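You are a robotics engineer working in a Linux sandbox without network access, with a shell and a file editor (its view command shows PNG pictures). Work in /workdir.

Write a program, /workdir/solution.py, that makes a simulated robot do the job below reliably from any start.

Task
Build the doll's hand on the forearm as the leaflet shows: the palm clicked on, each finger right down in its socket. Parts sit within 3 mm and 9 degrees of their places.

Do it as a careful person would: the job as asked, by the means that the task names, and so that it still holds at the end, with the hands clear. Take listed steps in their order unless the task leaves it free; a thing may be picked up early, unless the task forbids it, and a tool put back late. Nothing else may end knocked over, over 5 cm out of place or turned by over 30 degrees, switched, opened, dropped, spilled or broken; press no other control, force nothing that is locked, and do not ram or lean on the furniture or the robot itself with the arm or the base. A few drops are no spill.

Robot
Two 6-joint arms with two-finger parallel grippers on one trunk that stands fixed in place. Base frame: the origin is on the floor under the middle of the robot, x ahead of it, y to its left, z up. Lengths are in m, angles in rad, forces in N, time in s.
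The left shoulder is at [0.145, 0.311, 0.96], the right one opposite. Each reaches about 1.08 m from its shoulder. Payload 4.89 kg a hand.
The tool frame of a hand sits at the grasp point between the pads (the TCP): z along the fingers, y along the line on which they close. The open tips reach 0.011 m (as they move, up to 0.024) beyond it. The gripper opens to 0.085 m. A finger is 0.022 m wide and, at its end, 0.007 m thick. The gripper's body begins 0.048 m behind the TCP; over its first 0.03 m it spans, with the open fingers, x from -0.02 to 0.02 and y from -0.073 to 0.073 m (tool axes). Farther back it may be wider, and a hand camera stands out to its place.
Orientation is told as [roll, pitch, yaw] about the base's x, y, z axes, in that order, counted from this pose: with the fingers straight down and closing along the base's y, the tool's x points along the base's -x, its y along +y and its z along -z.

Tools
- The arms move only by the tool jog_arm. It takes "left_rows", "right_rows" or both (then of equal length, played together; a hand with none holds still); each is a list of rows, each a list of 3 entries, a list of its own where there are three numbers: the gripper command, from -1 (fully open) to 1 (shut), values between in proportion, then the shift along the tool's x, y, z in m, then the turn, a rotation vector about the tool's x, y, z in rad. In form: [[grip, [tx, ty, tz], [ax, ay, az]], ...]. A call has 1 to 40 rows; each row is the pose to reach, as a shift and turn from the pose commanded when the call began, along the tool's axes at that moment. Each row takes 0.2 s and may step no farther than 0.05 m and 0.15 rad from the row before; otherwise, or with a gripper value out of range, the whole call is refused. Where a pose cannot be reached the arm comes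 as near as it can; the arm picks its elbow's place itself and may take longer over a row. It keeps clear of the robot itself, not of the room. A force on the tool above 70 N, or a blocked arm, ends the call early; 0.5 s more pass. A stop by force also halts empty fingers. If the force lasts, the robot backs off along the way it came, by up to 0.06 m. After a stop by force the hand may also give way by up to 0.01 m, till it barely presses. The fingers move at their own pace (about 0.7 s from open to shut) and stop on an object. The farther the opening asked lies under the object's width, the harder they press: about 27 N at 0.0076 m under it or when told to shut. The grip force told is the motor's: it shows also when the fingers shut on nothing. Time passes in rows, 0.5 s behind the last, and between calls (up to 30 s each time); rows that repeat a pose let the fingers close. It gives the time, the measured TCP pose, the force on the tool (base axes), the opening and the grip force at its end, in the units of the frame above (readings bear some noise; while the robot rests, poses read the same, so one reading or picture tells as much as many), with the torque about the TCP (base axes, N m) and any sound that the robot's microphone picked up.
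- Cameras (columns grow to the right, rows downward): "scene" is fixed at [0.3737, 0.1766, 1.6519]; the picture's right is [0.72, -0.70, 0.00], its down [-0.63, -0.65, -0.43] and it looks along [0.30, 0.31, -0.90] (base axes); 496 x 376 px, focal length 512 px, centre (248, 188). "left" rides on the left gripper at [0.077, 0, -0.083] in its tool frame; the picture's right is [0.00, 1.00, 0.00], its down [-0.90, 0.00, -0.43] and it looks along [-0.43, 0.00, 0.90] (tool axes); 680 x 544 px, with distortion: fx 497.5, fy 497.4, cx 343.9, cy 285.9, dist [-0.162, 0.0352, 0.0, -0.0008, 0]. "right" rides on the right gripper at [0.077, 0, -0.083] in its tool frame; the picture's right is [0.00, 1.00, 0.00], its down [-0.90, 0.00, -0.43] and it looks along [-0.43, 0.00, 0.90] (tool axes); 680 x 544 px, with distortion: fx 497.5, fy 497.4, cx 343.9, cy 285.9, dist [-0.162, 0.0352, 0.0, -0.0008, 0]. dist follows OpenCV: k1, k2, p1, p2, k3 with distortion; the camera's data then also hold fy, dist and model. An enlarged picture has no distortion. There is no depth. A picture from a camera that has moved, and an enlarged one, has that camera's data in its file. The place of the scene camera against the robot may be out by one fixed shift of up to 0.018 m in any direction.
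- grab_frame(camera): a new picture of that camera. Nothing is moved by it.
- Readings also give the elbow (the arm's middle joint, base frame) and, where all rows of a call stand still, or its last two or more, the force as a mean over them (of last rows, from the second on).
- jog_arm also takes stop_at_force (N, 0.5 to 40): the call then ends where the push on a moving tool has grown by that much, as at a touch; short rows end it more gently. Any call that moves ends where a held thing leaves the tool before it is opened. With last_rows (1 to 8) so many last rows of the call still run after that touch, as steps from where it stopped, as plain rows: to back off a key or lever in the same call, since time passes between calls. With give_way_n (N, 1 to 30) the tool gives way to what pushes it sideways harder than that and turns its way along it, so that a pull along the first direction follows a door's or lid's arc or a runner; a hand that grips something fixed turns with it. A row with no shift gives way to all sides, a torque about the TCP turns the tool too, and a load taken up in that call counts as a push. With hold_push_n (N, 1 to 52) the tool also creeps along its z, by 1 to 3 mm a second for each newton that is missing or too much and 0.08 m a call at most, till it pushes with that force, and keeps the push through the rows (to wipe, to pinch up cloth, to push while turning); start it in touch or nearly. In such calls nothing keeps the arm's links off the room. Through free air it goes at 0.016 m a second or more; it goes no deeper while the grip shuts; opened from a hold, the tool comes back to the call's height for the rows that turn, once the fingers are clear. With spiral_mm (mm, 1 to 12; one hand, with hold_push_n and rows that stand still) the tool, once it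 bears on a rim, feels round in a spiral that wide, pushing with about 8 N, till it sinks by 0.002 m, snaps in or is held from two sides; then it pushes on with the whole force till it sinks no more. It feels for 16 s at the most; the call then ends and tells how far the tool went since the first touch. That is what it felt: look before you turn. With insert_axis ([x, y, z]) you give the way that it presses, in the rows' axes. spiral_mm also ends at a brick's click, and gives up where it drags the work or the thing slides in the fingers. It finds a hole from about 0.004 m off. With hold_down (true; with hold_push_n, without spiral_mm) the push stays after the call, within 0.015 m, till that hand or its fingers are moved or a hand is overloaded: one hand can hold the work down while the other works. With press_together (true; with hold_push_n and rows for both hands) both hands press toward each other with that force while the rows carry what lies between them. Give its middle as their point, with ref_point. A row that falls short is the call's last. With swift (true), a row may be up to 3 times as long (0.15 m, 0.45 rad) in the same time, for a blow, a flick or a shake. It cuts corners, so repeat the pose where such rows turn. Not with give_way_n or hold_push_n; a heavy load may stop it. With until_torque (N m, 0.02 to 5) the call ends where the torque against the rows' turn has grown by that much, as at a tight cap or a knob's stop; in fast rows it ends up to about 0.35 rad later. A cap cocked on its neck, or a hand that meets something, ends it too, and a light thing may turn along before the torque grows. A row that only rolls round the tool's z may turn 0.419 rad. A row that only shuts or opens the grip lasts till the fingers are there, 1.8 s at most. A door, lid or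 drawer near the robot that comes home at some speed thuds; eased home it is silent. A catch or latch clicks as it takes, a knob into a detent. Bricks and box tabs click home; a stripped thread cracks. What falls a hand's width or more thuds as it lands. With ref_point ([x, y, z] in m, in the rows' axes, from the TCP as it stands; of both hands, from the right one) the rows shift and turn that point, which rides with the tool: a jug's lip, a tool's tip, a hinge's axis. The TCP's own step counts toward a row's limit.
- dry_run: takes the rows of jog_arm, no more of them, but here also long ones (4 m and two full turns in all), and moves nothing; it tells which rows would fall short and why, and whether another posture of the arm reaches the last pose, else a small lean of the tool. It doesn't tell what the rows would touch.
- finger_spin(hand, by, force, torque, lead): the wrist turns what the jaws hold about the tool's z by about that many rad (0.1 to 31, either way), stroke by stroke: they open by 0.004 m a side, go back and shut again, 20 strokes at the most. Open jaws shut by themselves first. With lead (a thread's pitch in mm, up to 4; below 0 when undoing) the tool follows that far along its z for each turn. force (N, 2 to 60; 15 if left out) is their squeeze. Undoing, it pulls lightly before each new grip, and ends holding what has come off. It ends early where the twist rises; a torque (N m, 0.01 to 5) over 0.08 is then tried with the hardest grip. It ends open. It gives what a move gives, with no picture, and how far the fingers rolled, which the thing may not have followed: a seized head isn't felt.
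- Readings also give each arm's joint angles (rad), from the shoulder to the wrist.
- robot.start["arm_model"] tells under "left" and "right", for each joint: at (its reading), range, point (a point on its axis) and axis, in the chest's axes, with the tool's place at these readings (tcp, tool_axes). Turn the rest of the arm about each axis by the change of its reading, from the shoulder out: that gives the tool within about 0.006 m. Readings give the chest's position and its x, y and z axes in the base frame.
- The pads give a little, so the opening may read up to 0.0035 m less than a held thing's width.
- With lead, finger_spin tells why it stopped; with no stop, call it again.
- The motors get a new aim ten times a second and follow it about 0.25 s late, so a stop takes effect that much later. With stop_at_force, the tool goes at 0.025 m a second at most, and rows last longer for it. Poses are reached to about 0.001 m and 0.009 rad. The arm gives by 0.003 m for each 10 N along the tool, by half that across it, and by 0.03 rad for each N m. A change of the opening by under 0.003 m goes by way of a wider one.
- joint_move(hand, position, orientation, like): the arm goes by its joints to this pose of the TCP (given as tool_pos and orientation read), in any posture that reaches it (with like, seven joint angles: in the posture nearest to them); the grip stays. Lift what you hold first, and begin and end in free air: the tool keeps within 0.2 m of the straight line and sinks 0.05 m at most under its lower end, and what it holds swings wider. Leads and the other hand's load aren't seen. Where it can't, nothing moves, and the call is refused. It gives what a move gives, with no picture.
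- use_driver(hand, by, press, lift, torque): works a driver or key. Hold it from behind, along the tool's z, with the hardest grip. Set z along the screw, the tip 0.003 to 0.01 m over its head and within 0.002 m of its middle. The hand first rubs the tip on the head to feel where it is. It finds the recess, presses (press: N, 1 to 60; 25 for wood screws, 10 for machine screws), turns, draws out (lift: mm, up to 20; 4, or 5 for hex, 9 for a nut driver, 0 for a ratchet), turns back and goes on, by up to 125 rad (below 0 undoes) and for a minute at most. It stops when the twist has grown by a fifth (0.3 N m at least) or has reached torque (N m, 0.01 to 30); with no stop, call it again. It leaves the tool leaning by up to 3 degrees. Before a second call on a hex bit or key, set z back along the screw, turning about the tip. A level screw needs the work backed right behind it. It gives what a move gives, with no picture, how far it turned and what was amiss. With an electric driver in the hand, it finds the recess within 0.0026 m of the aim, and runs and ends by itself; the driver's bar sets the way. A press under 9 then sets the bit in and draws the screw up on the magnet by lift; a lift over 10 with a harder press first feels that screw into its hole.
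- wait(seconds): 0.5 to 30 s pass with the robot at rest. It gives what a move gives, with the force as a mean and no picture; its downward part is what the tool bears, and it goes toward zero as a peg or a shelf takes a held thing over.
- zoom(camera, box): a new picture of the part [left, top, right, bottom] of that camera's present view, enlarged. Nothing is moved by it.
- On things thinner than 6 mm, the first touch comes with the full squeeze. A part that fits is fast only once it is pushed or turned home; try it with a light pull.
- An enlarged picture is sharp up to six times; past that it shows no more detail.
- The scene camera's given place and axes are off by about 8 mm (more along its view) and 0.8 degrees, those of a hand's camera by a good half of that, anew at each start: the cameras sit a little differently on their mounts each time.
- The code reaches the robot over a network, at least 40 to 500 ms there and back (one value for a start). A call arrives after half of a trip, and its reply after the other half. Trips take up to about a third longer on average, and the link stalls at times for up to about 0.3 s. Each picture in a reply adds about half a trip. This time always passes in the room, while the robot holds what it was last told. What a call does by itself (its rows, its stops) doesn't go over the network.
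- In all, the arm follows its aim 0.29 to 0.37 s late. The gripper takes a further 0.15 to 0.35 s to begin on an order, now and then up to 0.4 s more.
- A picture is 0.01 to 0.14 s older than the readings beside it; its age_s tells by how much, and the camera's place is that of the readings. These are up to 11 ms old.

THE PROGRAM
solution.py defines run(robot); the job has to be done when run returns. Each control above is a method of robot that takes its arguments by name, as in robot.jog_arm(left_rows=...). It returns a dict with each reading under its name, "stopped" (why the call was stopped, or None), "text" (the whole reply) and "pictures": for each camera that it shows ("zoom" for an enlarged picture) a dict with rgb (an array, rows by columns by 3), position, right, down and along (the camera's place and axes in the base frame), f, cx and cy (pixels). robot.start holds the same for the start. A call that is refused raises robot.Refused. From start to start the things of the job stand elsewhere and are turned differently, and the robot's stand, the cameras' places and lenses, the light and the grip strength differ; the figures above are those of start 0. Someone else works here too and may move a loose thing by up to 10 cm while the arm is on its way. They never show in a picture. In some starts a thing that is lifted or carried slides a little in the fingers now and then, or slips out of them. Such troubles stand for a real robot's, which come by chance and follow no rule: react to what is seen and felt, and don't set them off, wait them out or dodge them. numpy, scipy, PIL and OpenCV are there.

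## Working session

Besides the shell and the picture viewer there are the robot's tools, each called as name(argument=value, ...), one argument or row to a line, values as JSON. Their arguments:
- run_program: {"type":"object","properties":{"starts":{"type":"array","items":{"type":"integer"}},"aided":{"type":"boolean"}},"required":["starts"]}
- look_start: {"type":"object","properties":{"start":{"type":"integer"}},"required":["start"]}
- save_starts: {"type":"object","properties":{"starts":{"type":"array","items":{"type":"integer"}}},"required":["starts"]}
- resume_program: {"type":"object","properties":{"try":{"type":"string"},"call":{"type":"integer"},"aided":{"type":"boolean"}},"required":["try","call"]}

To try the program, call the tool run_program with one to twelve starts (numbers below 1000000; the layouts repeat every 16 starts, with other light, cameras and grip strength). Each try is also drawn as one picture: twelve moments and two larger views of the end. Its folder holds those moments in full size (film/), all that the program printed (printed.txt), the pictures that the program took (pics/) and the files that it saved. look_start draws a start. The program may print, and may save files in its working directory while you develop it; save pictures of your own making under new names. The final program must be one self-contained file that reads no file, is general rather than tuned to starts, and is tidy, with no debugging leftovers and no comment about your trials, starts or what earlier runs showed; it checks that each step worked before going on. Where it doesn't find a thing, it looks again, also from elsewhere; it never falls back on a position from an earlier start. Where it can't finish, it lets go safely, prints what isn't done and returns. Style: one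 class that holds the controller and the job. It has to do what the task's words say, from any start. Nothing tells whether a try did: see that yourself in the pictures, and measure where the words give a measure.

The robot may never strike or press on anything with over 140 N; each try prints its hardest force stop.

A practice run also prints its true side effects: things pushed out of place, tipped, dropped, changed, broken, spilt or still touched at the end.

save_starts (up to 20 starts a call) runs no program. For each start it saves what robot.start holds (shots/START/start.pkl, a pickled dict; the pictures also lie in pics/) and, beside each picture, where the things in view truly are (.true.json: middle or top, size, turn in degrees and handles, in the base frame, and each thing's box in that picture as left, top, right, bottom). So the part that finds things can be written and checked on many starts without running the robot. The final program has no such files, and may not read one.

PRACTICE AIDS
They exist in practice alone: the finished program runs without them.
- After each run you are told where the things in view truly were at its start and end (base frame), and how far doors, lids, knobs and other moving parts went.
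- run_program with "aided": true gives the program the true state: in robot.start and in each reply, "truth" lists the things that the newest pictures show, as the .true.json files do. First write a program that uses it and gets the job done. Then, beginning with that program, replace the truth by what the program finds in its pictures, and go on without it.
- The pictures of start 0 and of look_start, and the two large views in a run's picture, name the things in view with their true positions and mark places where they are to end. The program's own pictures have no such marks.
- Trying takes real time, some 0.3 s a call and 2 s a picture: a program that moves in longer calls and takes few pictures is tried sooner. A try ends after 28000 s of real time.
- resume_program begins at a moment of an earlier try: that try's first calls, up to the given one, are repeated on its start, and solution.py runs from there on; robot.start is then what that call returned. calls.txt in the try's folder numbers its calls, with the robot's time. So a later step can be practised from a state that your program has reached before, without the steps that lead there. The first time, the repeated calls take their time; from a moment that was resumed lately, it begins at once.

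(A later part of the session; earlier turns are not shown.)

View /workdir/runs/017_start1/film.png

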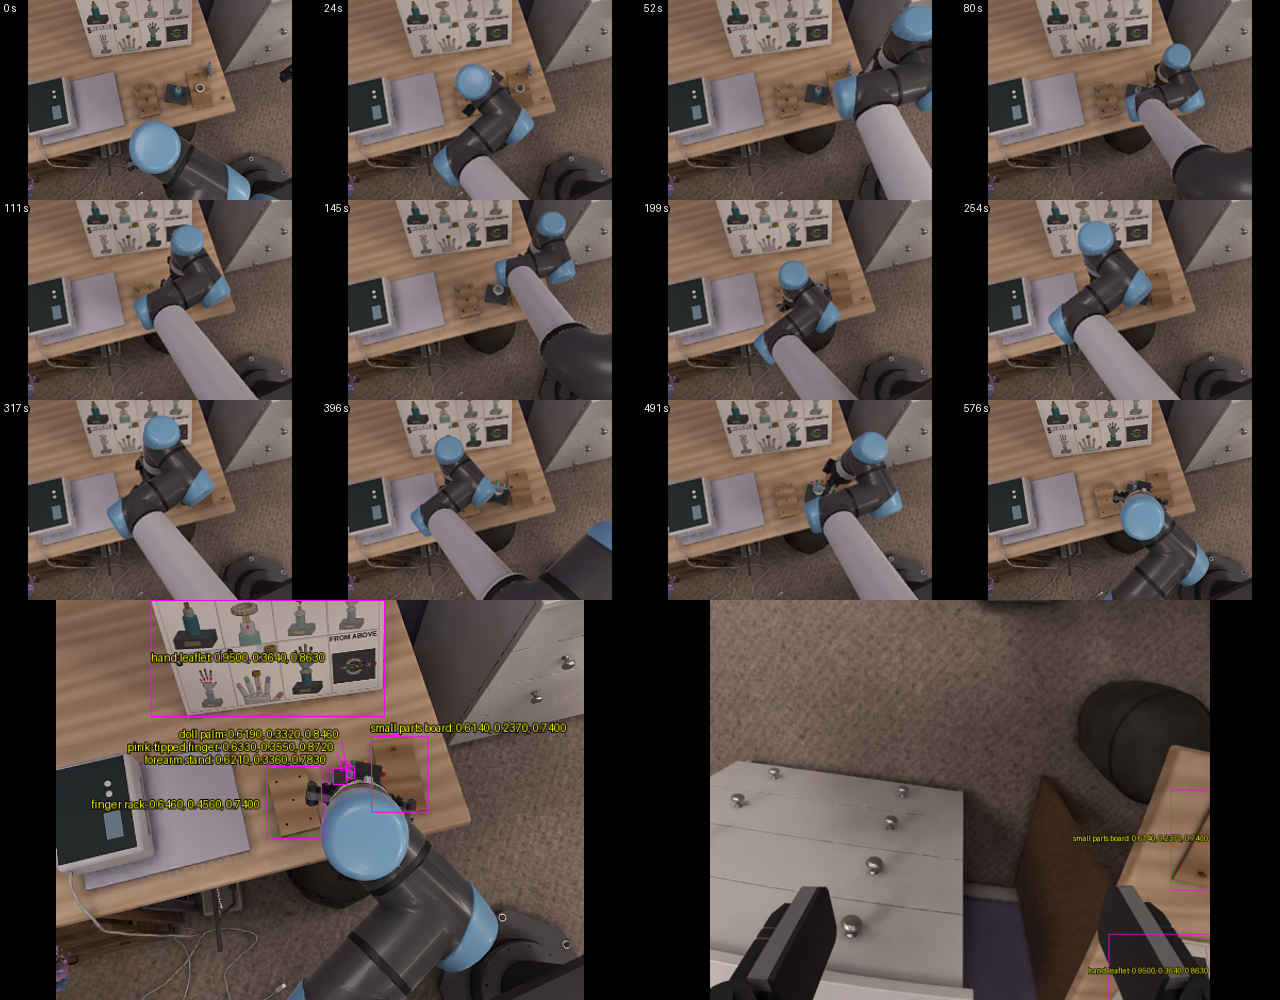

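```bash
cd /workdir; ls; ls dev runs | head -100; wc -l dev/core.py; sed -n 1,420p dev/core.py
```

```text
dev
pics
runs
shots
solution.py
start0
v
dev:
a.py
brief.py
c1.py
c2.py
core.py
e1.py
ed.py
geo.py
h.py
h1.py
h2.py
h3.py
h4.py
h5.py
ins.sh
k.py
k1.py
k2.py
k3.py
k4.py
k5.py
lib.py
mk.sh
p1.py
p2.py
p3.py
p4.py
p5.py
p6.py
q1.py
res.py
sheet.py
show.sh
survey.py
t1.py
t2.py
t3.py
t4.py
t5.py
tail.py
vis.py
x_ins.py
x_res.py
x_short.py

runs:
003_start11
004_start2
005_start2
006_start2
007_start3
008_start2
009_start2
010_start2
011_start3
012_start16
012_start22
012_start23
012_start27
012_start31
012_start37
013_start21
013_start39
014_start0
014_start1
014_start11
015_start1
016_start1
017_start0
017_start1
017_start11
017_start2
017_start23
017_start27
1013 dev/core.py
"""Builds the doll's hand on its forearm with the left arm, guided by the camera on that hand.

Every thing is described by a few convex pieces. Their outlines are fitted to the pictures to find where a thing
is, and their surfaces keep the gripper clear of it. Poses are 4 x 4 matrices; shapes are given in mm.
"""
from copy import copy
from itertools import product
from types import SimpleNamespace

import cv2
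import numpy as np
from numpy.linalg import inv, norm
from scipy.optimize import least_squares
from scipy.spatial import ConvexHull
from scipy.spatial.transform import Rotation

MM = 0.001
DEG = np.pi / 180
DOWN = np.diag([-1.0, 1.0, -1.0, 1.0])
FULL_OPENING = 85
USUAL_BENCH = 0.75
GOOD_FIT = 0.45

# Hue and its spread in degrees, then the strengths at which a colour begins to count and counts in full.
HUES = {'teal': (200, 45, 0.25, 0.55), 'green': (127, 25, 0.35, 0.7), 'purple': (-58, 19, 0.3, 0.65),
        'pink': (-23, 16, 0.3, 0.6), 'red': (12, 20, 0.45, 0.85), 'yellow': (79, 14, 0.6, 1.0),
        'gold': (73, 18, 0.5, 0.85)}

# In the leaflet's order: length and radius, then x, z and slant of the socket's mouth on the palm.
FINGERS = {'pink': (42, 3.85, -18.45, 42.05, -21), 'red': (40, 4.7, 27.5, 25.15, 42),
           'green': (50, 4, -6.25, 45.45, -10), 'yellow': (55, 4, 6.15, 47.9, 0.5),
           'purple': (48, 4, 18.55, 45.15, 12)}
PEG = 13
WRIST_TOP = 91.7


def shift(x, y, z):
    pose = np.eye(4)
    pose[:3, 3] = x, y, z
    return pose


def turn(x, y, z):
    pose = np.eye(4)
    pose[:3, :3] = cv2.Rodrigues(np.array([x, y, z], float))[0]
    return pose


def spins(count, span=360):
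    return [turn(0, 0, angle * DEG) for angle in np.arange(count) * span / count]


def rotvec(pose):
    return Rotation.from_matrix(pose[:3, :3]).as_rotvec()


def apply(pose, points):
    return np.asarray(points) @ pose[:3, :3].T + pose[:3, 3]


def ramp(value, low, high):
    return np.clip((value - low) / (high - low), 0, 1)


def first(pair):
    return pair[0]


def wrap(angle):
    return (angle + np.pi) % (2 * np.pi) - np.pi


def lathe(*profile):
    """Points of a round body about z, from (radius, height) pairs."""
    return loft(*[(0, radius, radius, z) for radius, z in profile], roundness=1)


def loft(*sections, roundness):
    """Points of a body with oval sections: (middle in x, half size in x, half size in y, height)."""
    around = np.linspace(0, 2 * np.pi, 32, endpoint=False)
    ring = np.c_[np.cos(around), np.sin(around)]
    ring = np.sign(ring) * np.abs(ring) ** roundness
    return MM * np.array([(middle + x * a, y * b, z) for middle, x, y, z in sections for a, b in ring])


def block(x, y, bottom, top):
    """Corners of a box about z, from its half sizes and heights."""
    return MM * np.array(list(product((-x, x), (-y, y), (bottom, top))))


def piece(colour, points, pose=np.eye(4), kind='solid'):
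    """A convex piece of a thing. Its kind is solid, face (flat, seen from +z only) or hole."""
    return SimpleNamespace(colour=colour, points=apply(pose, points), kind=kind, axis=pose[:3, 2])


def skin(shape):
    """The origin of a shape and points spread over its surface."""
    points = [np.zeros((1, 3))]
    for solid in (p.points for p in shape if p.kind == 'solid'):
        for corners in solid[ConvexHull(solid).simplices]:
            steps = int(norm(corners - np.roll(corners, 1, 0), axis=1).max() / (4 * MM)) + 1
            shares = [(i, j, steps - i - j) for i in range(steps + 1) for j in range(steps + 1 - i)]
            points.append(np.array(shares) / steps @ corners)
    points = np.vstack(points)
    return points[np.unique(np.round(points / (3 * MM)), axis=0, return_index=True)[1]]


def tip_reach(opening):
    return 24 - 13 * (opening / FULL_OPENING) ** 2.7


def gripper_boxes(width, opening):
    """Lower and upper corners of pad, bracket, knuckle, links, body, camera and its counterpart, on the +y side."""
    near, far, tip = width / 2, opening / 2, tip_reach(width)
    return MM * np.array([((-11, near, tip - 38), (11, far + 7, tip)), ((-8, near + 7, -30), (8, far + 14, tip - 6)),
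                          ((-14, near, -38), (14, far + 33, tip - 38)), ((-22, -73, -100), (22, 73, -38)),
                          ((-42, -46, -260), (42, 46, -98)), ((56, -22, -125), (105, 22, -78)),
                          ((-60, -22, -125), (-30, 22, -78))])


def grips(height, width, depths, facings=(np.eye(4),), cost=0, asides=(0, -6, 6)):
    """Ways to hold a part at a height on its axis: the tool's pose in the part's frame, with a cost."""
    ways = []
    for facing, lean, aside, depth, gap in product(facings, range(-90, 91, 15), asides, depths, (5, 2.5)):
        pose = shift(0, 0, height * MM) @ facing @ turn(0, lean * DEG, 0) @ DOWN
        pose = pose @ shift(aside * MM, 0, (depth - tip_reach(width)) * MM)
        ways.append(SimpleNamespace(pose=pose, width=width, opening=width + 2 * gap,
                                    boxes=gripper_boxes(width, width + 2 * gap),
                                    cost=cost + abs(lean) / 20 + abs(aside) / 8 + 2 * (depths[0] / depth) ** 0.5 + 5 / gap))
    return ways


def thing(name, shape, spot, middle, rests, **more):
    """spot: colour and radii of its patch in a picture. rests: ways it may lie, with the tilt (degrees) each allows."""
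    return SimpleNamespace(name=name, shape=shape, skin=skin(shape), colour=spot[0], radii=spot[1:], rests=rests,
                           middle=MM * np.array(middle), coarseness=np.clip(spot[2] / 12, 0.8, 2),
                           pose=None, done=False, false_leads=[], **more)


def hoop(name, colour, outer, inner, height, spot, **more):
    shape = [piece(colour, lathe((outer, 0.1 * height), (outer, 0.9 * height)))]
    shape += [piece(colour, lathe((inner, share * height)), kind='hole') for share in (0.03, 0.97)]
    rests = [(np.eye(4), 1)] + [(spin @ turn(0, tilt * DEG, 0), 15) for tilt in (30, 75) for spin in spins(8)]
    return thing(name, shape, spot, (0, 0, height / 2), rests, turns=spins(24), kind='hoop', push=4,
                 grips=grips(height / 2, 2 * outer, (height / 2 - 1.5, 1.2)), **more)


def socket(colour):
    _, _, x, z, slant = FINGERS[colour]
    return shift(x * MM, 0, z * MM) @ turn(0, slant * DEG, 0)


def finger(colour):
    length, r = FINGERS[colour][:2]
    shape = [piece(colour, lathe((r, length - 11.1), (0.98 * r, length - 5), (0.71 * r, length - 1.5), (0.27 * r, length))),
             piece('plain', lathe((1.04 * r, PEG), (1.08 * r, length - 11.1)))]
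    rests = [(np.eye(4), 2)] + [(spin @ turn(0, np.pi / 2, 0), 10) for spin in spins(20)]
    return thing(colour + ' finger', shape, (colour, 0, 5, 9), (0, 0, length - 6), rests, turns=spins(24), kind='finger',
                 grips=grips(length - 8, 2 * r, (7, 3, 1.5)), push=9, entry=PEG * MM,
                 seat=shift(0, 0, WRIST_TOP * MM) @ socket(colour) @ shift(0, 0, -PEG * MM))


def palm_shape(pose):
    shape = [piece('plain', loft((0, 8, 8.3, 0), (1.4, 15.6, 8.8, 8), (2.4, 21.4, 8.5, 16), (0.85, 22.8, 8, 27),
                                 (0.1, 23, 7, 37.2), roundness=0.7), pose)]
    for colour in FINGERS:
        shape += [piece('plain', lathe((5.2, -8), (5.2, -0.4), (4.6, 0.2)), pose @ socket(colour)),
                  piece('brass', lathe((3.25, 0)), pose @ socket(colour), 'face')]
    return shape


def palm():
    rests = [(spin @ turn(roll * DEG, 0, 0), 15 if roll else 2) for roll in (0, 65, -65, 100, -100) for spin in spins(12)]
    ways = grips(31, 16, (8, 5), spins(2))
    for x, z, slant, width, cost in ((0, 41, 0, 47, 4), (4.5, 22, 0, 54, 5), (3, 24, 90, 48, 6), (-2, 24, 45, 50, 7)):
        across = [shift(x * MM, 0, 0) @ turn(0, slant * DEG, 0) @ turn(0, 0, angle * DEG) for angle in (90, -90)]
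        ways += grips(z, width, (6, 4), across, cost, asides=[0])
    return thing('palm', palm_shape(np.eye(4)), ('plain', 0, 25, 33), (3, 0, 27), rests, turns=spins(1), kind='palm',
                 grips=ways, push=18, entry=15 * MM,
                 seat=shift(0, 0, WRIST_TOP * MM))


class Setback(Exception):
    """A step went wrong in a way that is worth another try."""


class HandBuilder:
    def __init__(self, robot):
        self.robot = robot
        self.read(robot.start)
        self.aim, self.grip, self.sounds = self.tool, -1.0, ''
        self.shoulder = np.add(robot.start['chest position'], robot.start['arm_model']['left']['point'][0])
        self.lens = robot.start['pictures']['left']
        self.camera_on_tool = inv(self.tool) @ self.frame_of(self.lens)
        self.mount, self.tint, self.bench = np.eye(4), (0, 0), USUAL_BENCH
        self.held, self.failed_grasps, self.last_seen = None, [], {}

        flat = [(spin, 0.2) for spin in spins(12)]
        self.stand = thing('stand', [piece('teal', lathe((16.2, 25), (17, 65), (16, 73.6))),
                                     piece('plain', block(44.4, 34.5, 0, 25)),
                                     piece('grey', lathe((11.35, 73.6), (11.35, 88.8), (9.7, 92))),
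                                     piece('gold', block(4.7, 1.7, 92, 106.2))], ('teal', 0, 20, 30), (0, 0, 52), flat[:6])
        self.board = thing('board', [piece('board', block(42, 80, 0, 8)),
                                     piece('gold', block(4.7, 1.7, 8, 20), shift(0, 58 * MM, 0))],
                           ('board', 0, 70, 90), (0, 0, 8), flat)
        self.rack = thing('rack', [piece('board', block(40, 65, 0, 20))], ('board', 0, 60, 80), (0, 0, 20), flat[:6])
        self.cuff = hoop('cuff', 'plain', 19, 12.35, 10, ('plain', 12, 19, 23), seat=shift(0, 0, 73.6 * MM), entry=33 * MM)
        self.palm = palm()
        self.ring = hoop('ring', 'gold', 6.8, 4.96, 8, ('gold', 0, 7.5, 10), entry=42 * MM,
                         seat=shift(0, 0, WRIST_TOP * MM) @ socket('yellow'))
        self.fingers = [finger(colour) for colour in FINGERS]
        self.parts = [self.cuff, self.palm, *self.fingers, self.ring]

    # The arm

    def read(self, reply):
        self.tool = shift(*reply['left_tool_pos'])
        self.tool[:3, :3] = Rotation.from_euler('xyz', reply['left_orientation']).as_matrix() @ DOWN[:3, :3]
        self.opening = reply['left_opening'] / MM

    def jog(self, path, **options):
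        """Plays a list of tool poses. Tells whether the call was stopped."""
        steps = [inv(self.aim) @ pose for pose in path]
        reply = self.robot.jog_arm(left_rows=[[self.grip, s[:3, 3].tolist(), rotvec(s).tolist()] for s in steps], **options)
        self.read(reply)
        self.sounds += str(reply.get('heard', ''))
        error = inv(path[-1]) @ self.tool
        calm = len(path) > 1 and path[-1] is path[-2]
        if reply['stopped'] or 'hold_push_n' in options or norm(error[:3, 3]) > (1.5 if calm else 10) * MM:
            self.aim = self.tool
        else:
            self.aim = path[-1] @ shift(*0.25 * calm * error[:3, 3]) @ turn(*0.25 * calm * rotvec(error))
        if self.held and self.opening < self.held.grip.width - 4:
            part, self.held, self.grip = self.held.part, None, -1.0
            part.pose, self.last_seen[part.name] = None, self.tool[:3, 3]
            raise Setback(f'the {part.name} slipped out')
        return bool(reply['stopped'])

    def posture(self, tool):
        """The arm's heading and the wrist's pitch, side and roll angles; then the place of the wrist's first joint."""
        x, y, z = apply(tool, [0, 0, -0.242]) - self.shoulder
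        radius = max(np.hypot(x, y), 0.14)
        heading = np.arctan2(y, x) + np.arcsin(0.133 / radius)
        axes = turn(0, 0, -heading) @ tool @ DOWN
        pitch, roll = np.arctan2(axes[0, 2], axes[2, 2]), np.arctan2(axes[1, 0], axes[1, 1])
        joint = np.sqrt(radius ** 2 - 0.133 ** 2) - 0.1 * np.cos(pitch), z + 0.1 * np.sin(pitch)
        return np.array([heading, pitch, np.arcsin(np.clip(-axes[1, 2], -1, 1)), roll]), joint

    def effort(self, tool):
        """How awkward a tool pose is for the arm; infinite where it is out of reach or brings the wrist low."""
        (_, pitch, side, roll), (out, up) = self.posture(tool)
        stretch = np.hypot(out, up)
        if (not 0.22 < stretch < 0.8 or not -1.7 < pitch < 1.0 or abs(side) > 1.15 or abs(roll) > 2.8
                or self.shoulder[2] + up < self.bench + 0.08):
            return np.inf
        return 1.5 * (pitch ** 2 + side ** 2) + 3 * max(pitch, 0) ** 2 + 0.25 * roll ** 2 + 3 * ramp(stretch, 0.77, 0.8)

    def between(self, start, end, shares):
        """Tool poses on the straight line between two, with the wrist's joints turning evenly."""
        first, last = self.posture(start)[0], self.posture(end)[0]
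        for share in shares:
            heading, pitch, side, roll = first + share * (last - first)
            place = shift(*start[:3, 3] + share * (end - start)[:3, 3])
            yield place @ turn(0, 0, heading) @ turn(0, pitch, 0) @ turn(side, 0, 0) @ turn(0, 0, roll) @ DOWN

    def move(self, target, step=0.045, rest=0, **options):
        """Goes to a tool pose in a straight line. Tells whether a touch ended the move."""
        angle = np.abs(self.posture(target)[0] - self.posture(self.aim)[0])
        rows = int(1.3 * max(norm((target - self.aim)[:3, 3]) / step, (angle[0] + angle[3] + norm(angle[1:3])) / 0.135)) + 1
        if rows + rest > 40:
            return any(self.move(pose, step, rest, **options) for pose in list(self.between(self.aim, target, (0.5, 1))))
        shares = np.arange(1, rows + 1) / rows
        shares = 0.55 * shares + 0.45 * np.sin(shares * np.pi / 2) ** 2
        stopped = self.jog([*self.between(self.aim, target, shares)] + [target] * rest, **options)
        if not (stopped and options) and norm((self.tool - target)[:3, 3]) > 10 * MM:
            raise Setback('the arm was held up')
        return stopped

    def aloft(self, tool):
        """The tool pose, raised till the gripper and its load pass over all the things."""
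        points = [np.array(list(product(*box.T))) for box in gripper_boxes(0, self.opening)]
        points = np.vstack(points + [p * [1, -1, 1] for p in points])
        if self.held:
            points = np.vstack([points, apply(self.held.pose, self.held.part.skin)])
        top = max([self.bench + 0.11] + [cloud[:, 2].max() for cloud in self.clouds(self.held and self.held.part)])
        return shift(0, 0, max(0, top + 0.025 - apply(tool, points)[:, 2].min())) @ tool

    def fly(self, target):
        """Goes to a tool pose by way of a height that is clear of everything."""
        level = max(self.aloft(shift(0, 0, -pose[2, 3]) @ pose)[2, 3]
                    for pose in self.between(self.aim, target, np.linspace(0, 1, 5)))
        for pose in (self.aim, target):
            if pose[2, 3] < level - 3 * MM:
                pose = shift(0, 0, level - pose[2, 3]) @ pose
                self.move(pose)
        if target[2, 3] < level - 3 * MM:
            self.creep(target)
        else:
            self.move(target, rest=2)

    def creep(self, target, step=0.01):
        """Goes to a tool pose among the things, where nothing should be touched."""
        start = self.aim
        if self.move(target, step, rest=2, stop_at_force=6):
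            self.move(start, 0.02)
            raise Setback('something is in the way')

    def set_opening(self, opening, rows=3):
        self.grip = float(np.clip(1 - 2 * opening / FULL_OPENING, -1, 1))
        self.jog([self.aim] * rows)

    def park_right_arm(self):
        axes = Rotation.from_euler('xyz', self.robot.start['right_orientation']).as_matrix() @ DOWN[:3, :3]
        way = axes.T @ [-0.05, -0.22, 0.05]
        self.robot.jog_arm(right_rows=[[-1, (way * row / 7).tolist(), [0, 0, 0]] for row in range(1, 8)])

    # Pictures

    def view(self, point, distance, lean=0.45, yaw=0):
        """A tool pose whose camera faces a point, leaning and turned from the arm's heading as far as it reaches."""
        heading = self.posture(shift(*point) @ DOWN)[0][0]
        for share in np.linspace(0, 1, 11):
            facing = turn(0, 0, heading + yaw * (1 - share ** 2)) @ turn(0, -lean - share * (1 - lean), 0) @ DOWN
            camera = shift(*point) @ facing @ turn(0, 0, np.pi / 2) @ shift(0, 0, -distance)
            tool = self.aloft(camera @ inv(self.camera_on_tool))
            if self.effort(tool) < np.inf:
                return tool
        raise Setback('the place to look at is out of reach')

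    @staticmethod
    def frame_of(shot):
        frame = shift(*shot['position'])
        frame[:3, :3] = Rotation.from_matrix(np.array([shot['right'], shot['down'], shot['along']]).T).as_matrix()
        return frame

    def develop(self, shot):
        """Splits a picture into brightness and two colour ratios, which shadows leave alone."""
        logs = np.log(cv2.GaussianBlur(shot['rgb'].astype(np.float32), (0, 0), 0.7) + 4)
        return SimpleNamespace(frame=self.frame_of(shot), f=shot['f'], centre=np.array([shot['cx'], shot['cy']]) - 0.5,
                               u=logs[..., 0] - logs[..., 1], v=logs[..., 1] - logs[..., 2], light=logs.mean(2),
                               hidden=np.zeros(logs.shape[:2], np.uint8), maps={})

    def snap(self, point, zoom):
        """An enlarged picture around a point, with the gripper's fingers marked as hiding what is behind them."""
        seen = apply(inv(self.tool @ self.camera_on_tool @ self.mount), point)
        ray = np.clip(seen[:2] / max(seen[2], 0.01), -0.8, 0.8)
        ray = ray * np.polyval([*self.lens['dist'][1::-1], 1], ray @ ray)
        size = np.array(self.lens['rgb'].shape[1::-1])
        middle = np.clip(self.lens['f'] * ray + [self.lens['cx'], self.lens['cy']], size / 2 / zoom, size - size / 2 / zoom)
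        box = np.r_[middle - size / 2 / zoom, middle + size / 2 / zoom].round().astype(int).tolist()
        picture = self.develop(self.robot.zoom(camera='left', box=box)['pictures']['zoom'])
        boxes = gripper_boxes(self.opening, self.opening)[:3]
        return self.hide(picture, [apply(self.tool @ side, list(product(*box.T))) for box in boxes for side in spins(2)])

    def camera(self, picture):
        return picture.frame @ self.mount

    def pixels(self, picture, points):
        seen = apply(inv(self.camera(picture)), points)
        return picture.centre + picture.f * seen[..., :2] / np.maximum(seen[..., 2:], 0.01)

    def shows(self, picture, points):
        """Which of the points lie in the open part of a picture."""
        pixels = self.pixels(picture, points).reshape(-1, 2)
        inside = np.clip(pixels, 4, np.array(picture.light.shape[::-1]) - 5)
        return (pixels == inside).all(1) & (picture.hidden[tuple(inside.astype(int).T[::-1])] == 0)

    def hide(self, picture, bodies):
        """A copy of the picture in which the convex bodies are left out of all fits."""
        picture = copy(picture)
        picture.hidden = picture.hidden.copy()
        for body in bodies:
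            cv2.fillConvexPoly(picture.hidden, cv2.convexHull(self.pixels(picture, body).round().astype(np.int32)), 1)
        return picture

    def balance(self, picture):
        """Takes the camera's colour cast from the bench, the commonest warm and bright colour in the picture."""
        warm = (picture.u > 0.05) & (picture.v > 0.08) & (picture.light > np.percentile(picture.light, 60))
        counts = np.histogram2d(picture.u[warm], picture.v[warm], 100, [[0, 1], [0, 1]])[0]
        peak = np.unravel_index(cv2.GaussianBlur(counts, (0, 0), 2).argmax(), counts.shape)
        self.tint = (peak[0] + 0.5) / 100 - 0.14, (peak[1] + 0.5) / 100 - 0.22

    def colour_map(self, picture, colour):
        """How much each pixel has a colour. Any colour without a hue stands for what is not wood."""
        if colour not in picture.maps:
            u, v = picture.u - self.tint[0], picture.v - self.tint[1]
            if colour in HUES:
                hue, spread, faint, full = HUES[colour]
                off = np.abs(wrap(np.arctan2(v, u) - hue * DEG)) / DEG
                found = ramp(off, 1.25 * spread, 0.75 * spread) * ramp(np.hypot(u, v), faint, full)
            elif colour == 'board':
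                found = ramp(u + v, 0.3, 0.58) * ramp(v, 0.75, 0.6)
            elif colour == 'brass':
                found = ramp(u + v, -0.1, 0.35)
            else:
                found = ramp(u + v, 0.34, 0.1) * ramp(np.hypot(u, v), 0.5, 0.35)
            picture.maps[colour] = found.astype(np.float32)
        return picture.maps[colour]

    def on_plane(self, picture, pixel, height):
        eye = self.camera(picture)
        ray = eye[:3, :3] @ np.r_[(pixel - picture.centre) / picture.f, 1]
        return eye[:3, 3] + ray * (height - eye[2, 3]) / min(ray[2], -0.1)

    def spots(self, picture, item, height, count=6):
        """Places at the given height where a patch like that of the thing stands out, best first."""
        rows, columns = picture.light.shape
        corners = np.array([self.on_plane(picture, np.array(c), height)[:2] for c in product((0, columns), (0, rows))])
        eye = self.camera(picture)
        low, high = (np.clip(c, eye[:2, 3] - 0.9, eye[:2, 3] + 0.9) for c in (corners.min(0), corners.max(0)))
        inner, outer, clear = item.radii
        cell = max(outer * MM / 8, (eye[2, 3] - height) / picture.f)
        lens = np.array([[picture.f, 0, picture.centre[0]], [0, picture.f, picture.centre[1]], [0, 0, 1]])
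        warp = lens @ (inv(eye) @ shift(*low, height))[:3, [0, 1, 3]] * [cell, cell, 1]
        flat = cv2.warpPerspective(self.colour_map(picture, item.colour) * (1 - picture.hidden), warp,
                                   tuple(((high - low) / cell).astype(int) + 1), flags=cv2.INTER_LINEAR | cv2.WARP_INVERSE_MAP)
        size = int(1.3 * clear * MM / cell) + 1
        radius = np.hypot(*np.mgrid[-size:size + 1, -size:size + 1]) * cell / MM
        flat = cv2.morphologyEx(flat, cv2.MORPH_TOPHAT, (radius <= outer).astype(np.uint8))
        patch = (radius >= inner) & (radius <= outer)
```

```bash
cd /workdir; sed -n 420,730p dev/core.py
```

```text
        patch = (radius >= inner) & (radius <= outer)
        around = (radius < 0.75 * inner) | (radius >= clear) & (radius <= 1.3 * clear)
        score = cv2.filter2D(flat, -1, patch / patch.sum() - around / around.sum(), borderType=cv2.BORDER_CONSTANT)
        found = []
        while len(found) < count and score.max() > 0.12:
            row, column = np.unravel_index(score.argmax(), score.shape)
            found.append(np.r_[low + cell * np.array([column, row]), height])
            cv2.circle(score, (int(column), int(row)), int(0.7 * size), 0, -1)
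        return found

    # Fitting shapes to pictures

    def outline(self, picture, shape, pose):
        """Visible points along the outlines of a shape: for each piece the points, pixels and outward directions."""
        view = inv(self.camera(picture)) @ pose
        hulls = []
        for part in shape:
            seen = apply(view, part.points)
            middle = seen.mean(0)
            if seen[:, 2].min() < 0.02 or part.kind == 'face' and view[:3, :3] @ part.axis @ middle > -0.25 * norm(middle):
                continue
            pixels = picture.centre + picture.f * seen[:, :2] / seen[:, 2:]
            order = cv2.convexHull(pixels.astype(np.float32), returnPoints=False).ravel()
            order = np.r_[order, order[0]]
            sides = np.diff(pixels[order], axis=0)
            lengths = norm(sides, axis=1) + 1e-9
            hulls.append(SimpleNamespace(part=part, depth=middle[2], points=part.points[order], pixels=pixels[order],
                                         lengths=lengths, normals=sides[:, ::-1] * [1, -1] / lengths[:, None]))
        for hull in hulls:
            run = np.r_[0, np.cumsum(hull.lengths)]
            count = int(np.clip(run[-1] * hull.depth / picture.f / (0.8 * MM), 16, 64))
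            at = (np.arange(count) + 0.5) * run[-1] / count
            side = np.searchsorted(run, at) - 1
            share = ((at - run[side]) / hull.lengths[side])[:, None]
            points = hull.points[side] * (1 - share) + hull.points[side + 1] * share
            pixels = self.pixels(picture, apply(pose, points))
            keep, hole = self.shows(picture, apply(pose, points)), hull.part.kind == 'hole'
            for other in hulls:
                if other is not hull and other.part.kind == hull.part.kind != 'face':
                    inside = (pixels @ other.normals.T - (other.pixels[:-1] * other.normals).sum(1)).max(1) < 1
                    if hole or other.depth < hull.depth or other.part.colour == hull.part.colour:
                        keep &= inside == hole
            if keep.any():
                yield hull.part.colour, points[keep], pixels[keep], hull.normals[side[keep]] * (-1 if hole else 1)

    def edges(self, picture, shape, pose, reach):
        """Matches the outline with edges within reach. Rows: point, normal of the edge's plane of sight, strength."""
        blur = max(1.5, 0.25 * reach * picture.f / max((inv(self.camera(picture)) @ pose)[2, 3], 0.05))
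        taps = np.arange(-21, 22) / 3
        tried = taps[9:-9]
        gap = taps[:, None] - tried
        inner, outer = (np.maximum(sign * gap, 0) * np.exp(-gap ** 2 / 2) for sign in (-1, 1))
        inner, outer = inner / inner.sum(0), outer / outer.sum(0)
        rows = [np.zeros((0, 7))]
        for colour, points, pixels, normals in self.outline(picture, shape, pose):
            lines = (pixels[:, None] + normals[:, None] * (taps * blur)[:, None]).astype(np.float32)
            hue, light = (cv2.remap(image, lines, None, cv2.INTER_LINEAR, borderMode=cv2.BORDER_REPLICATE)
                          for image in (self.colour_map(picture, colour), picture.light))
            step = hue @ (inner - outer)
            strength = np.maximum(step, 0)
            if colour not in HUES:
                strength += 0.4 * (hue @ inner) * (step > -0.2) * ramp(np.abs(light @ (inner - outer)), 0, 0.4)
            best = (strength * (1 - 0.02 * tried ** 2)).argmax(1)
            found = pixels + normals * (tried[best] * blur)[:, None]
            planes = np.c_[normals, -(normals * (found - picture.centre)).sum(1) / picture.f]
            strength = ramp(strength[np.arange(len(best)), best], 0.12, 0.5) * (best > 0) * (best < len(tried) - 1)
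            rows.append(np.c_[points, planes / norm(planes, axis=1)[:, None], strength])
        return np.vstack(rows)

    def fit(self, pictures, shape, guess, slack, axes, reaches=(4, 2.5, 1.5, 0.8, 0.8), start=None):
        """Moves a shape onto its edges in the pictures. Gives the share of its outline that was found, and its pose.

        slack says how far the guess may be out, in mm and degrees, along and about the given axes.
        """
        stiffness = 1 / (np.array(slack) * [MM, MM, MM, DEG, DEG, DEG]) ** 2
        pose = guess if start is None else start
        moved = inv(axes) @ pose @ inv(guess) @ axes
        move = np.r_[moved[:3, 3], rotvec(moved)]
        for reach in reaches:
            rows = [(self.edges(p, shape, pose, reach * MM), inv(axes) @ self.camera(p), p.f) for p in pictures]
            points = apply(inv(axes) @ guess, np.vstack([r[:, :3] for r, _, _ in rows]))
            planes = np.vstack([r[:, 3:6] @ eye[:3, :3].T for r, eye, _ in rows])
            eyes = np.vstack([np.tile(eye[:3, 3], (len(r), 1)) for r, eye, _ in rows])
            noise = np.concatenate([np.full(len(r), max(0.25 * reach * MM, 0.7 * norm(eye[:3, 3]) / f)) for r, eye, f in rows])
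            strength = np.concatenate([r[:, 6] for r, _, _ in rows])
            if len(strength) < 10:
                return 0.0, guess
            for _ in range(3):
                turned = apply(turn(*move[3:]), points)
                errors = (planes * (turned + move[:3] - eyes)).sum(1)
                slopes = np.c_[planes, np.cross(turned, planes)]
                weights = 0.3 * strength / (noise ** 2 + errors ** 2)
                move = move - np.linalg.solve(slopes.T * weights @ slopes + np.diag(stiffness),
                                              slopes.T @ (weights * errors) + stiffness * move)
            pose = axes @ shift(*move[:3]) @ turn(*move[3:]) @ inv(axes) @ guess
        return float((strength * np.exp(-0.5 * (errors / (1.5 * noise)) ** 2)).sum() / max(len(strength), 30)), pose

    def refit(self, item, pictures, slack):
        """Fits a thing where it is believed to be."""
        return self.fit(pictures, item.shape, item.pose, slack, shift(*apply(item.pose, item.middle)),
                        np.geomspace(4, item.coarseness, 5))

    def anchors(self, item, pictures, height):
        """Where the middle of a thing may be. Two pictures give the height as well."""
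        if len(pictures) == 1:
            return self.spots(pictures[0], item, height)
        found = []
        eyes = [self.camera(picture)[:3, 3] for picture in pictures]
        for pair in product(*(self.spots(picture, item, height) for picture in pictures)):
            rays = np.subtract(pair, eyes)
            ends = eyes + rays * np.linalg.lstsq(rays.T * [1, -1], eyes[1] - eyes[0], rcond=None)[0][:, None]
            if norm(ends[0] - ends[1]) < 0.5 * item.radii[1] * MM + 2 * MM and -0.06 < ends[0, 2] - height < 0.2:
                found.append(ends.mean(0))
        return found

    def stands_out(self, item, picture, pose):
        """From 0 to 1, how plainly a thing at a pose is in view, filled with its colour and surrounded by another."""
        blank = copy(picture)
        blank.hidden = np.zeros_like(picture.hidden)
        filled = self.hide(blank, [apply(pose, p.points) for p in item.shape if p.colour == item.colour]).hidden
        for hole in [p for p in item.shape if p.kind == 'hole'][-1:]:
            filled &= 1 - self.hide(blank, [apply(pose, hole.points)]).hidden
        band = int(0.25 * np.sqrt(filled.sum())) + 3
        around = cv2.blur(filled * 255, (band, band)) > 0
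        colour, free = self.colour_map(picture, item.colour), picture.hidden == 0
        inside, outside = (colour[where & free].sum() / (1 + (where & free).sum()) for where in (filled > 0, around & (filled == 0)))
        return ramp(inside - outside, 0.1, 0.45) * ramp(self.shows(picture, apply(pose, item.skin)).mean(), 0.3, 0.7)

    def detect(self, item, pictures, near=None, height_slack=3):
        """Tries every way in which a thing may lie on each likely patch. Gives the best pose, or None."""
        reaches = np.geomspace(max(4, item.radii[1] / 2), item.coarseness, 7)
        rests = item.rests + ([(self.seat(item), 10)] if near is not None and item in self.parts else [])
        slab = item.colour == 'board'
        best = GOOD_FIT, None
        for anchor in self.anchors(item, pictures[:1] if slab else pictures, self.bench + item.middle[2]):
            if any(norm((anchor - lead)[:2]) < 0.025 for lead in item.false_leads) if near is None else norm(anchor - near) > 0.06:
                continue
            trials = []
            for rest, tilt in rests:
                middle = anchor
                if len(pictures) == 1 and not slab:
                    height = self.bench + 5 * MM + (item.middle - item.skin) @ rest[2, :3]
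                    middle = self.on_plane(pictures[0], self.pixels(pictures[0], anchor), height.max())
                guess = shift(*middle - apply(rest, item.middle)) @ rest
                slack = 30, 30, 0.3 if slab else height_slack * len(pictures) ** 2, tilt, tilt, 30
                problem = pictures, item.shape, guess, slack, shift(*middle)
                trials.append((*self.fit(*problem, reaches[:3]), problem, 0.04 * (tilt < 5)))
            for _, start, problem, bonus in sorted(trials, key=lambda trial: -trial[0] - trial[3])[:5]:
                quality, pose = self.fit(*problem, reaches[2:], start)
                if not bonus and quality > 0.7 * best[0]:
                    tips = [problem[4] @ spin @ turn(0.3, 0, 0) @ inv(problem[4] @ spin) @ pose for spin in spins(4)]
                    quality, pose = max([(quality, pose)] + [self.fit(*problem, reaches[3:], tip) for tip in tips], key=first)
                if quality + bonus > best[0]:
                    score = (quality + bonus) * max(self.stands_out(item, picture, pose) for picture in pictures)
                    best = max(best, (score, pose), key=first)
        return best[1]

    # What is where

    def seat(self, part):
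        return self.stand.pose @ part.seat

    def clouds(self, without=None):
        """Surface points of every thing whose place is known."""
        return [apply(self.seat(item) if item.done else item.pose, item.skin)
                for item in (self.stand, self.board, self.rack, *self.parts)
                if item is not without and (item.done or item.pose is not None)]

    def behind_parts(self, pictures, *shown):
        """The pictures with the held part and the built ones left out, except those to be shown."""
        bodies = [apply(self.seat(part), part.skin) for part in self.parts if part.done and part not in shown]
        if self.held:
            bodies.append(apply(self.tool @ self.held.pose, self.held.part.skin))
        return [self.hide(picture, bodies) for picture in pictures]

    def track_stand(self, pictures, slack=4, guesses=()):
        """Refits the stand with the palm on it, if that is built. Tells whether it is about where it was."""
        shape = self.stand.shape
        if self.palm.done:
            shape = shape[:2] + palm_shape(self.palm.seat)
        pictures, slacks = self.behind_parts(pictures, self.palm), (slack, slack, 0.02, 0.01, 0.01, slack)
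        quality, pose = max((self.fit(pictures, shape, guess, slacks, guess, np.geomspace(reach, 0.7, 7))
                             for guess in (self.stand.pose, *guesses) for reach in (2.5, 2 * slack)), key=first)
        if quality > GOOD_FIT:
            self.stand.pose = pose
        return quality > GOOD_FIT

    def look_twice(self, point, distance, zoom, yaw=0):
        pictures = []
        side = apply(turn(0, 0, self.posture(shift(*point) @ DOWN)[0][0] + yaw), [0, 0.2 * distance, 0])
        for offset in sorted((side, -side), key=lambda offset: norm(point + offset - self.tool[:3, 3])):
            self.fly(self.view(point + offset, distance, 0.35, yaw))
            pictures.append(self.snap(point, zoom))
        return pictures

    def places(self, likely, spacing, radius):
        """Places on the bench to look at, the nearest to the likely place first."""
        centre = self.stand.pose if self.stand.pose is not None else shift(*likely)
        steps = spacing * np.arange(-2, 3)
        grid = [apply(centre, [x, y, 0]) for x, y in product(steps, steps[1:-1]) if np.hypot(x, y) < radius]
        grid = [np.r_[place[:2], self.bench] for place in [likely] + sorted(grid, key=lambda place: norm((place - likely)[:2]))]
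        return [place for place in grid if 0.3 < norm((place - self.shoulder)[:2]) < 1.05]

    def find_stand(self):
        """Finds the stand by its teal sleeve: first where the scene camera shows that colour, then all around."""
        self.mount, self.stand.pose = np.eye(4), None
        scene = self.develop(self.robot.grab_frame(camera='scene')['pictures']['scene'])
        self.balance(scene)
        hints = self.spots(scene, self.stand, self.bench + self.stand.middle[2], 3)
        hints = [hint for hint in hints if 0.35 < norm((hint - self.shoulder)[:2]) < 0.95]
        for place in hints + self.places(self.shoulder + [0.6, -0.1, 0], 0.25, 0.4):
            pictures = self.look_twice(place, 0.42, 1.2)
            self.balance(pictures[0])
            self.stand.pose = self.detect(self.stand, pictures, height_slack=8)
            if self.stand.pose is not None:
                self.bench = self.stand.pose[2, 3]
                return
        raise Setback('the stand is nowhere to be seen')

    def calibrate(self):
        """Looks at the stand from several sides and solves for its pose and the seat of the camera on the hand."""
        pictures, rows = [], []
        top = apply(self.stand.pose, [0, 0, 0.085])
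        for distance, lean, yaw in ((0.24, 0.1, 0), (0.2, 0.1, -1.2), (0.22, 0.75, -1.2), (0.2, 0.75, 1.2), (0.22, 0.1, 1.2)):
            self.fly(self.view(top, distance, lean, yaw))
            pictures.append(self.snap(top - [0, 0, 0.02], 2.4))
            for miss in [(0, 0, 0), (0.015, 0, 0), (-0.015, 0, 0), (0, 0.015, 0), (0, -0.015, 0)]:
                quality, pose = self.fit(pictures[-1:], self.stand.shape, shift(*miss) @ self.stand.pose, (15, 15, 15, 1, 1, 3),
                                         shift(*top), (16, 10, 7, 4, 2.5, 1.5, 0.8, 0.8))
                if quality > GOOD_FIT:
                    break
            else:
                raise Setback('the stand has moved')
            rows.append(self.edges(pictures[-1], self.stand.shape, pose, 0.8 * MM))

        def poses(x):
            return self.mount @ shift(*x[:3]) @ turn(*x[3:6]), shift(*x[6:9]) @ upright @ turn(0, 0, x[9])

        def misses(x):
            mount, stand = poses(x)
            return np.concatenate([np.sqrt(r[:, 6]) * (r[:, 3:6] * apply(inv(p.frame @ mount) @ stand, r[:, :3])).sum(1)
                                   for p, r in zip(pictures, rows)]) / MM

        for _ in range(2):
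            upright = shift(*self.stand.pose[:3, 3]) @ turn(0, 0, np.arctan2(self.stand.pose[1, 0], self.stand.pose[0, 0]))
            self.mount, self.stand.pose = poses(least_squares(misses, np.zeros(10), loss='soft_l1', f_scale=0.15, x_scale=MM).x)
            rows = [self.edges(picture, self.stand.shape, self.stand.pose, 0.8 * MM) for picture in pictures]
        if min(self.fit([p], self.stand.shape, self.stand.pose, [0.01] * 6, shift(*top), [0.8])[0] for p in pictures) < 0.35:
            raise Setback('the views of the stand do not agree')
        self.bench = self.stand.pose[2, 3]

    def front_yaw(self):
        """The turn from the arm's heading at which the camera faces the stand's front."""
        return wrap(np.arctan2(self.stand.pose[1, 1], self.stand.pose[0, 1]) - self.posture(self.stand.pose @ DOWN)[0][0])

    def find_front(self):
        """Turns the stand's frame so that the side with the brass plate is its -y."""
        if abs(self.front_yaw()) > np.pi / 2:
            self.stand.pose = self.stand.pose @ turn(0, 0, np.pi)
        for _ in range(2):
            self.fly(self.view(apply(self.stand.pose, [0, 0, 0.06]), 0.28, 0.85, np.clip(self.front_yaw(), -2.4, 2.4)))
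            picture = self.snap(apply(self.stand.pose, [0, 0, 0.045]), 2.5)
            if not self.track_stand([picture]):
                raise Setback('the stand has moved')
            face = MM * np.array([[(x, -35, z) for x in range(-40, 41)] for z in range(7, 17)])
            pixels = self.pixels(picture, apply(self.stand.pose, face)).astype(np.float32)
            light = cv2.remap(picture.light, pixels, None, cv2.INTER_LINEAR)
            if light[:, 23:58].std() > 0.05 + 2 * min(light[:, :15].std(), light[:, -15:].std()):
                return
            self.stand.pose = self.stand.pose @ turn(0, 0, np.pi)
        raise Setback('the FRONT plate is not to be seen')

    def follow_stand(self):
        """Finds the stand again after it was moved."""
        before = self.stand.pose
        for place in self.places(before[:3, 3], 0.12, 0.13):
            self.fly(self.view(place + [0.04, 0, 0.05], 0.36))
            picture = self.snap(place + [0, 0, 0.05], 1.4)
            guesses = [shift(*(spot - before[:3, 3])[:2], 0) @ before @ turn(0, 0, angle * DEG) for angle in (0, 25, -25, 50, -50)
                       for spot in self.spots(picture, self.stand, self.bench + self.stand.middle[2])]
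            if self.track_stand([picture], 8, guesses):
                return
        raise Setback('the stand is nowhere to be seen')

    def take_stock(self, pictures, without=None):
        """Brings the places of the loose things up to date, the plainest first so that none is taken for another."""
        known = [item for item in (self.stand, without) if item and item.pose is not None]
        for item in (*self.fingers, self.board, self.rack, self.cuff, self.palm, self.ring):
            slab = item.colour == 'board'
            if not item.done and item is not without:
                bodies = [apply(other.pose, p.points) for other in known for p in other.shape if slab or p.colour != 'board']
                views = [self.hide(picture, bodies) for picture in pictures]
                if item.pose is not None and np.mean([self.shows(p, apply(item.pose, item.skin)) for p in views]) > 0.6:
                    slack = (5, 5, 0.1, 0.1, 0.1, 3) if slab else (5, 5, len(views) ** 2, 2, 2, 5)
                    quality, pose = self.refit(item, views, slack)
                    item.pose = pose if quality > 0.8 * GOOD_FIT else None
                if item.pose is None:
                    item.pose = self.detect(item, views)
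            if item.pose is not None:
                known.append(item)

    def inspect(self, part, point):
        """Takes a close look at a place from two sides and tells whether the part is there."""
        away = (point - self.stand.pose[:3, 3])[:2]
        yaw = wrap(np.arctan2(*-away[::-1]) - self.posture(shift(*point) @ DOWN)[0][0])
        pictures = self.look_twice(point, 0.28, 2.5, np.sign(yaw) * 1.3 if 0.03 < norm(away) < 0.12 and abs(yaw) > 2 else 0)
        part.pose = self.detect(part, pictures, near=point)
        self.take_stock(pictures, without=part)
        if part.pose is None:
            part.false_leads.append(point)
        else:
```

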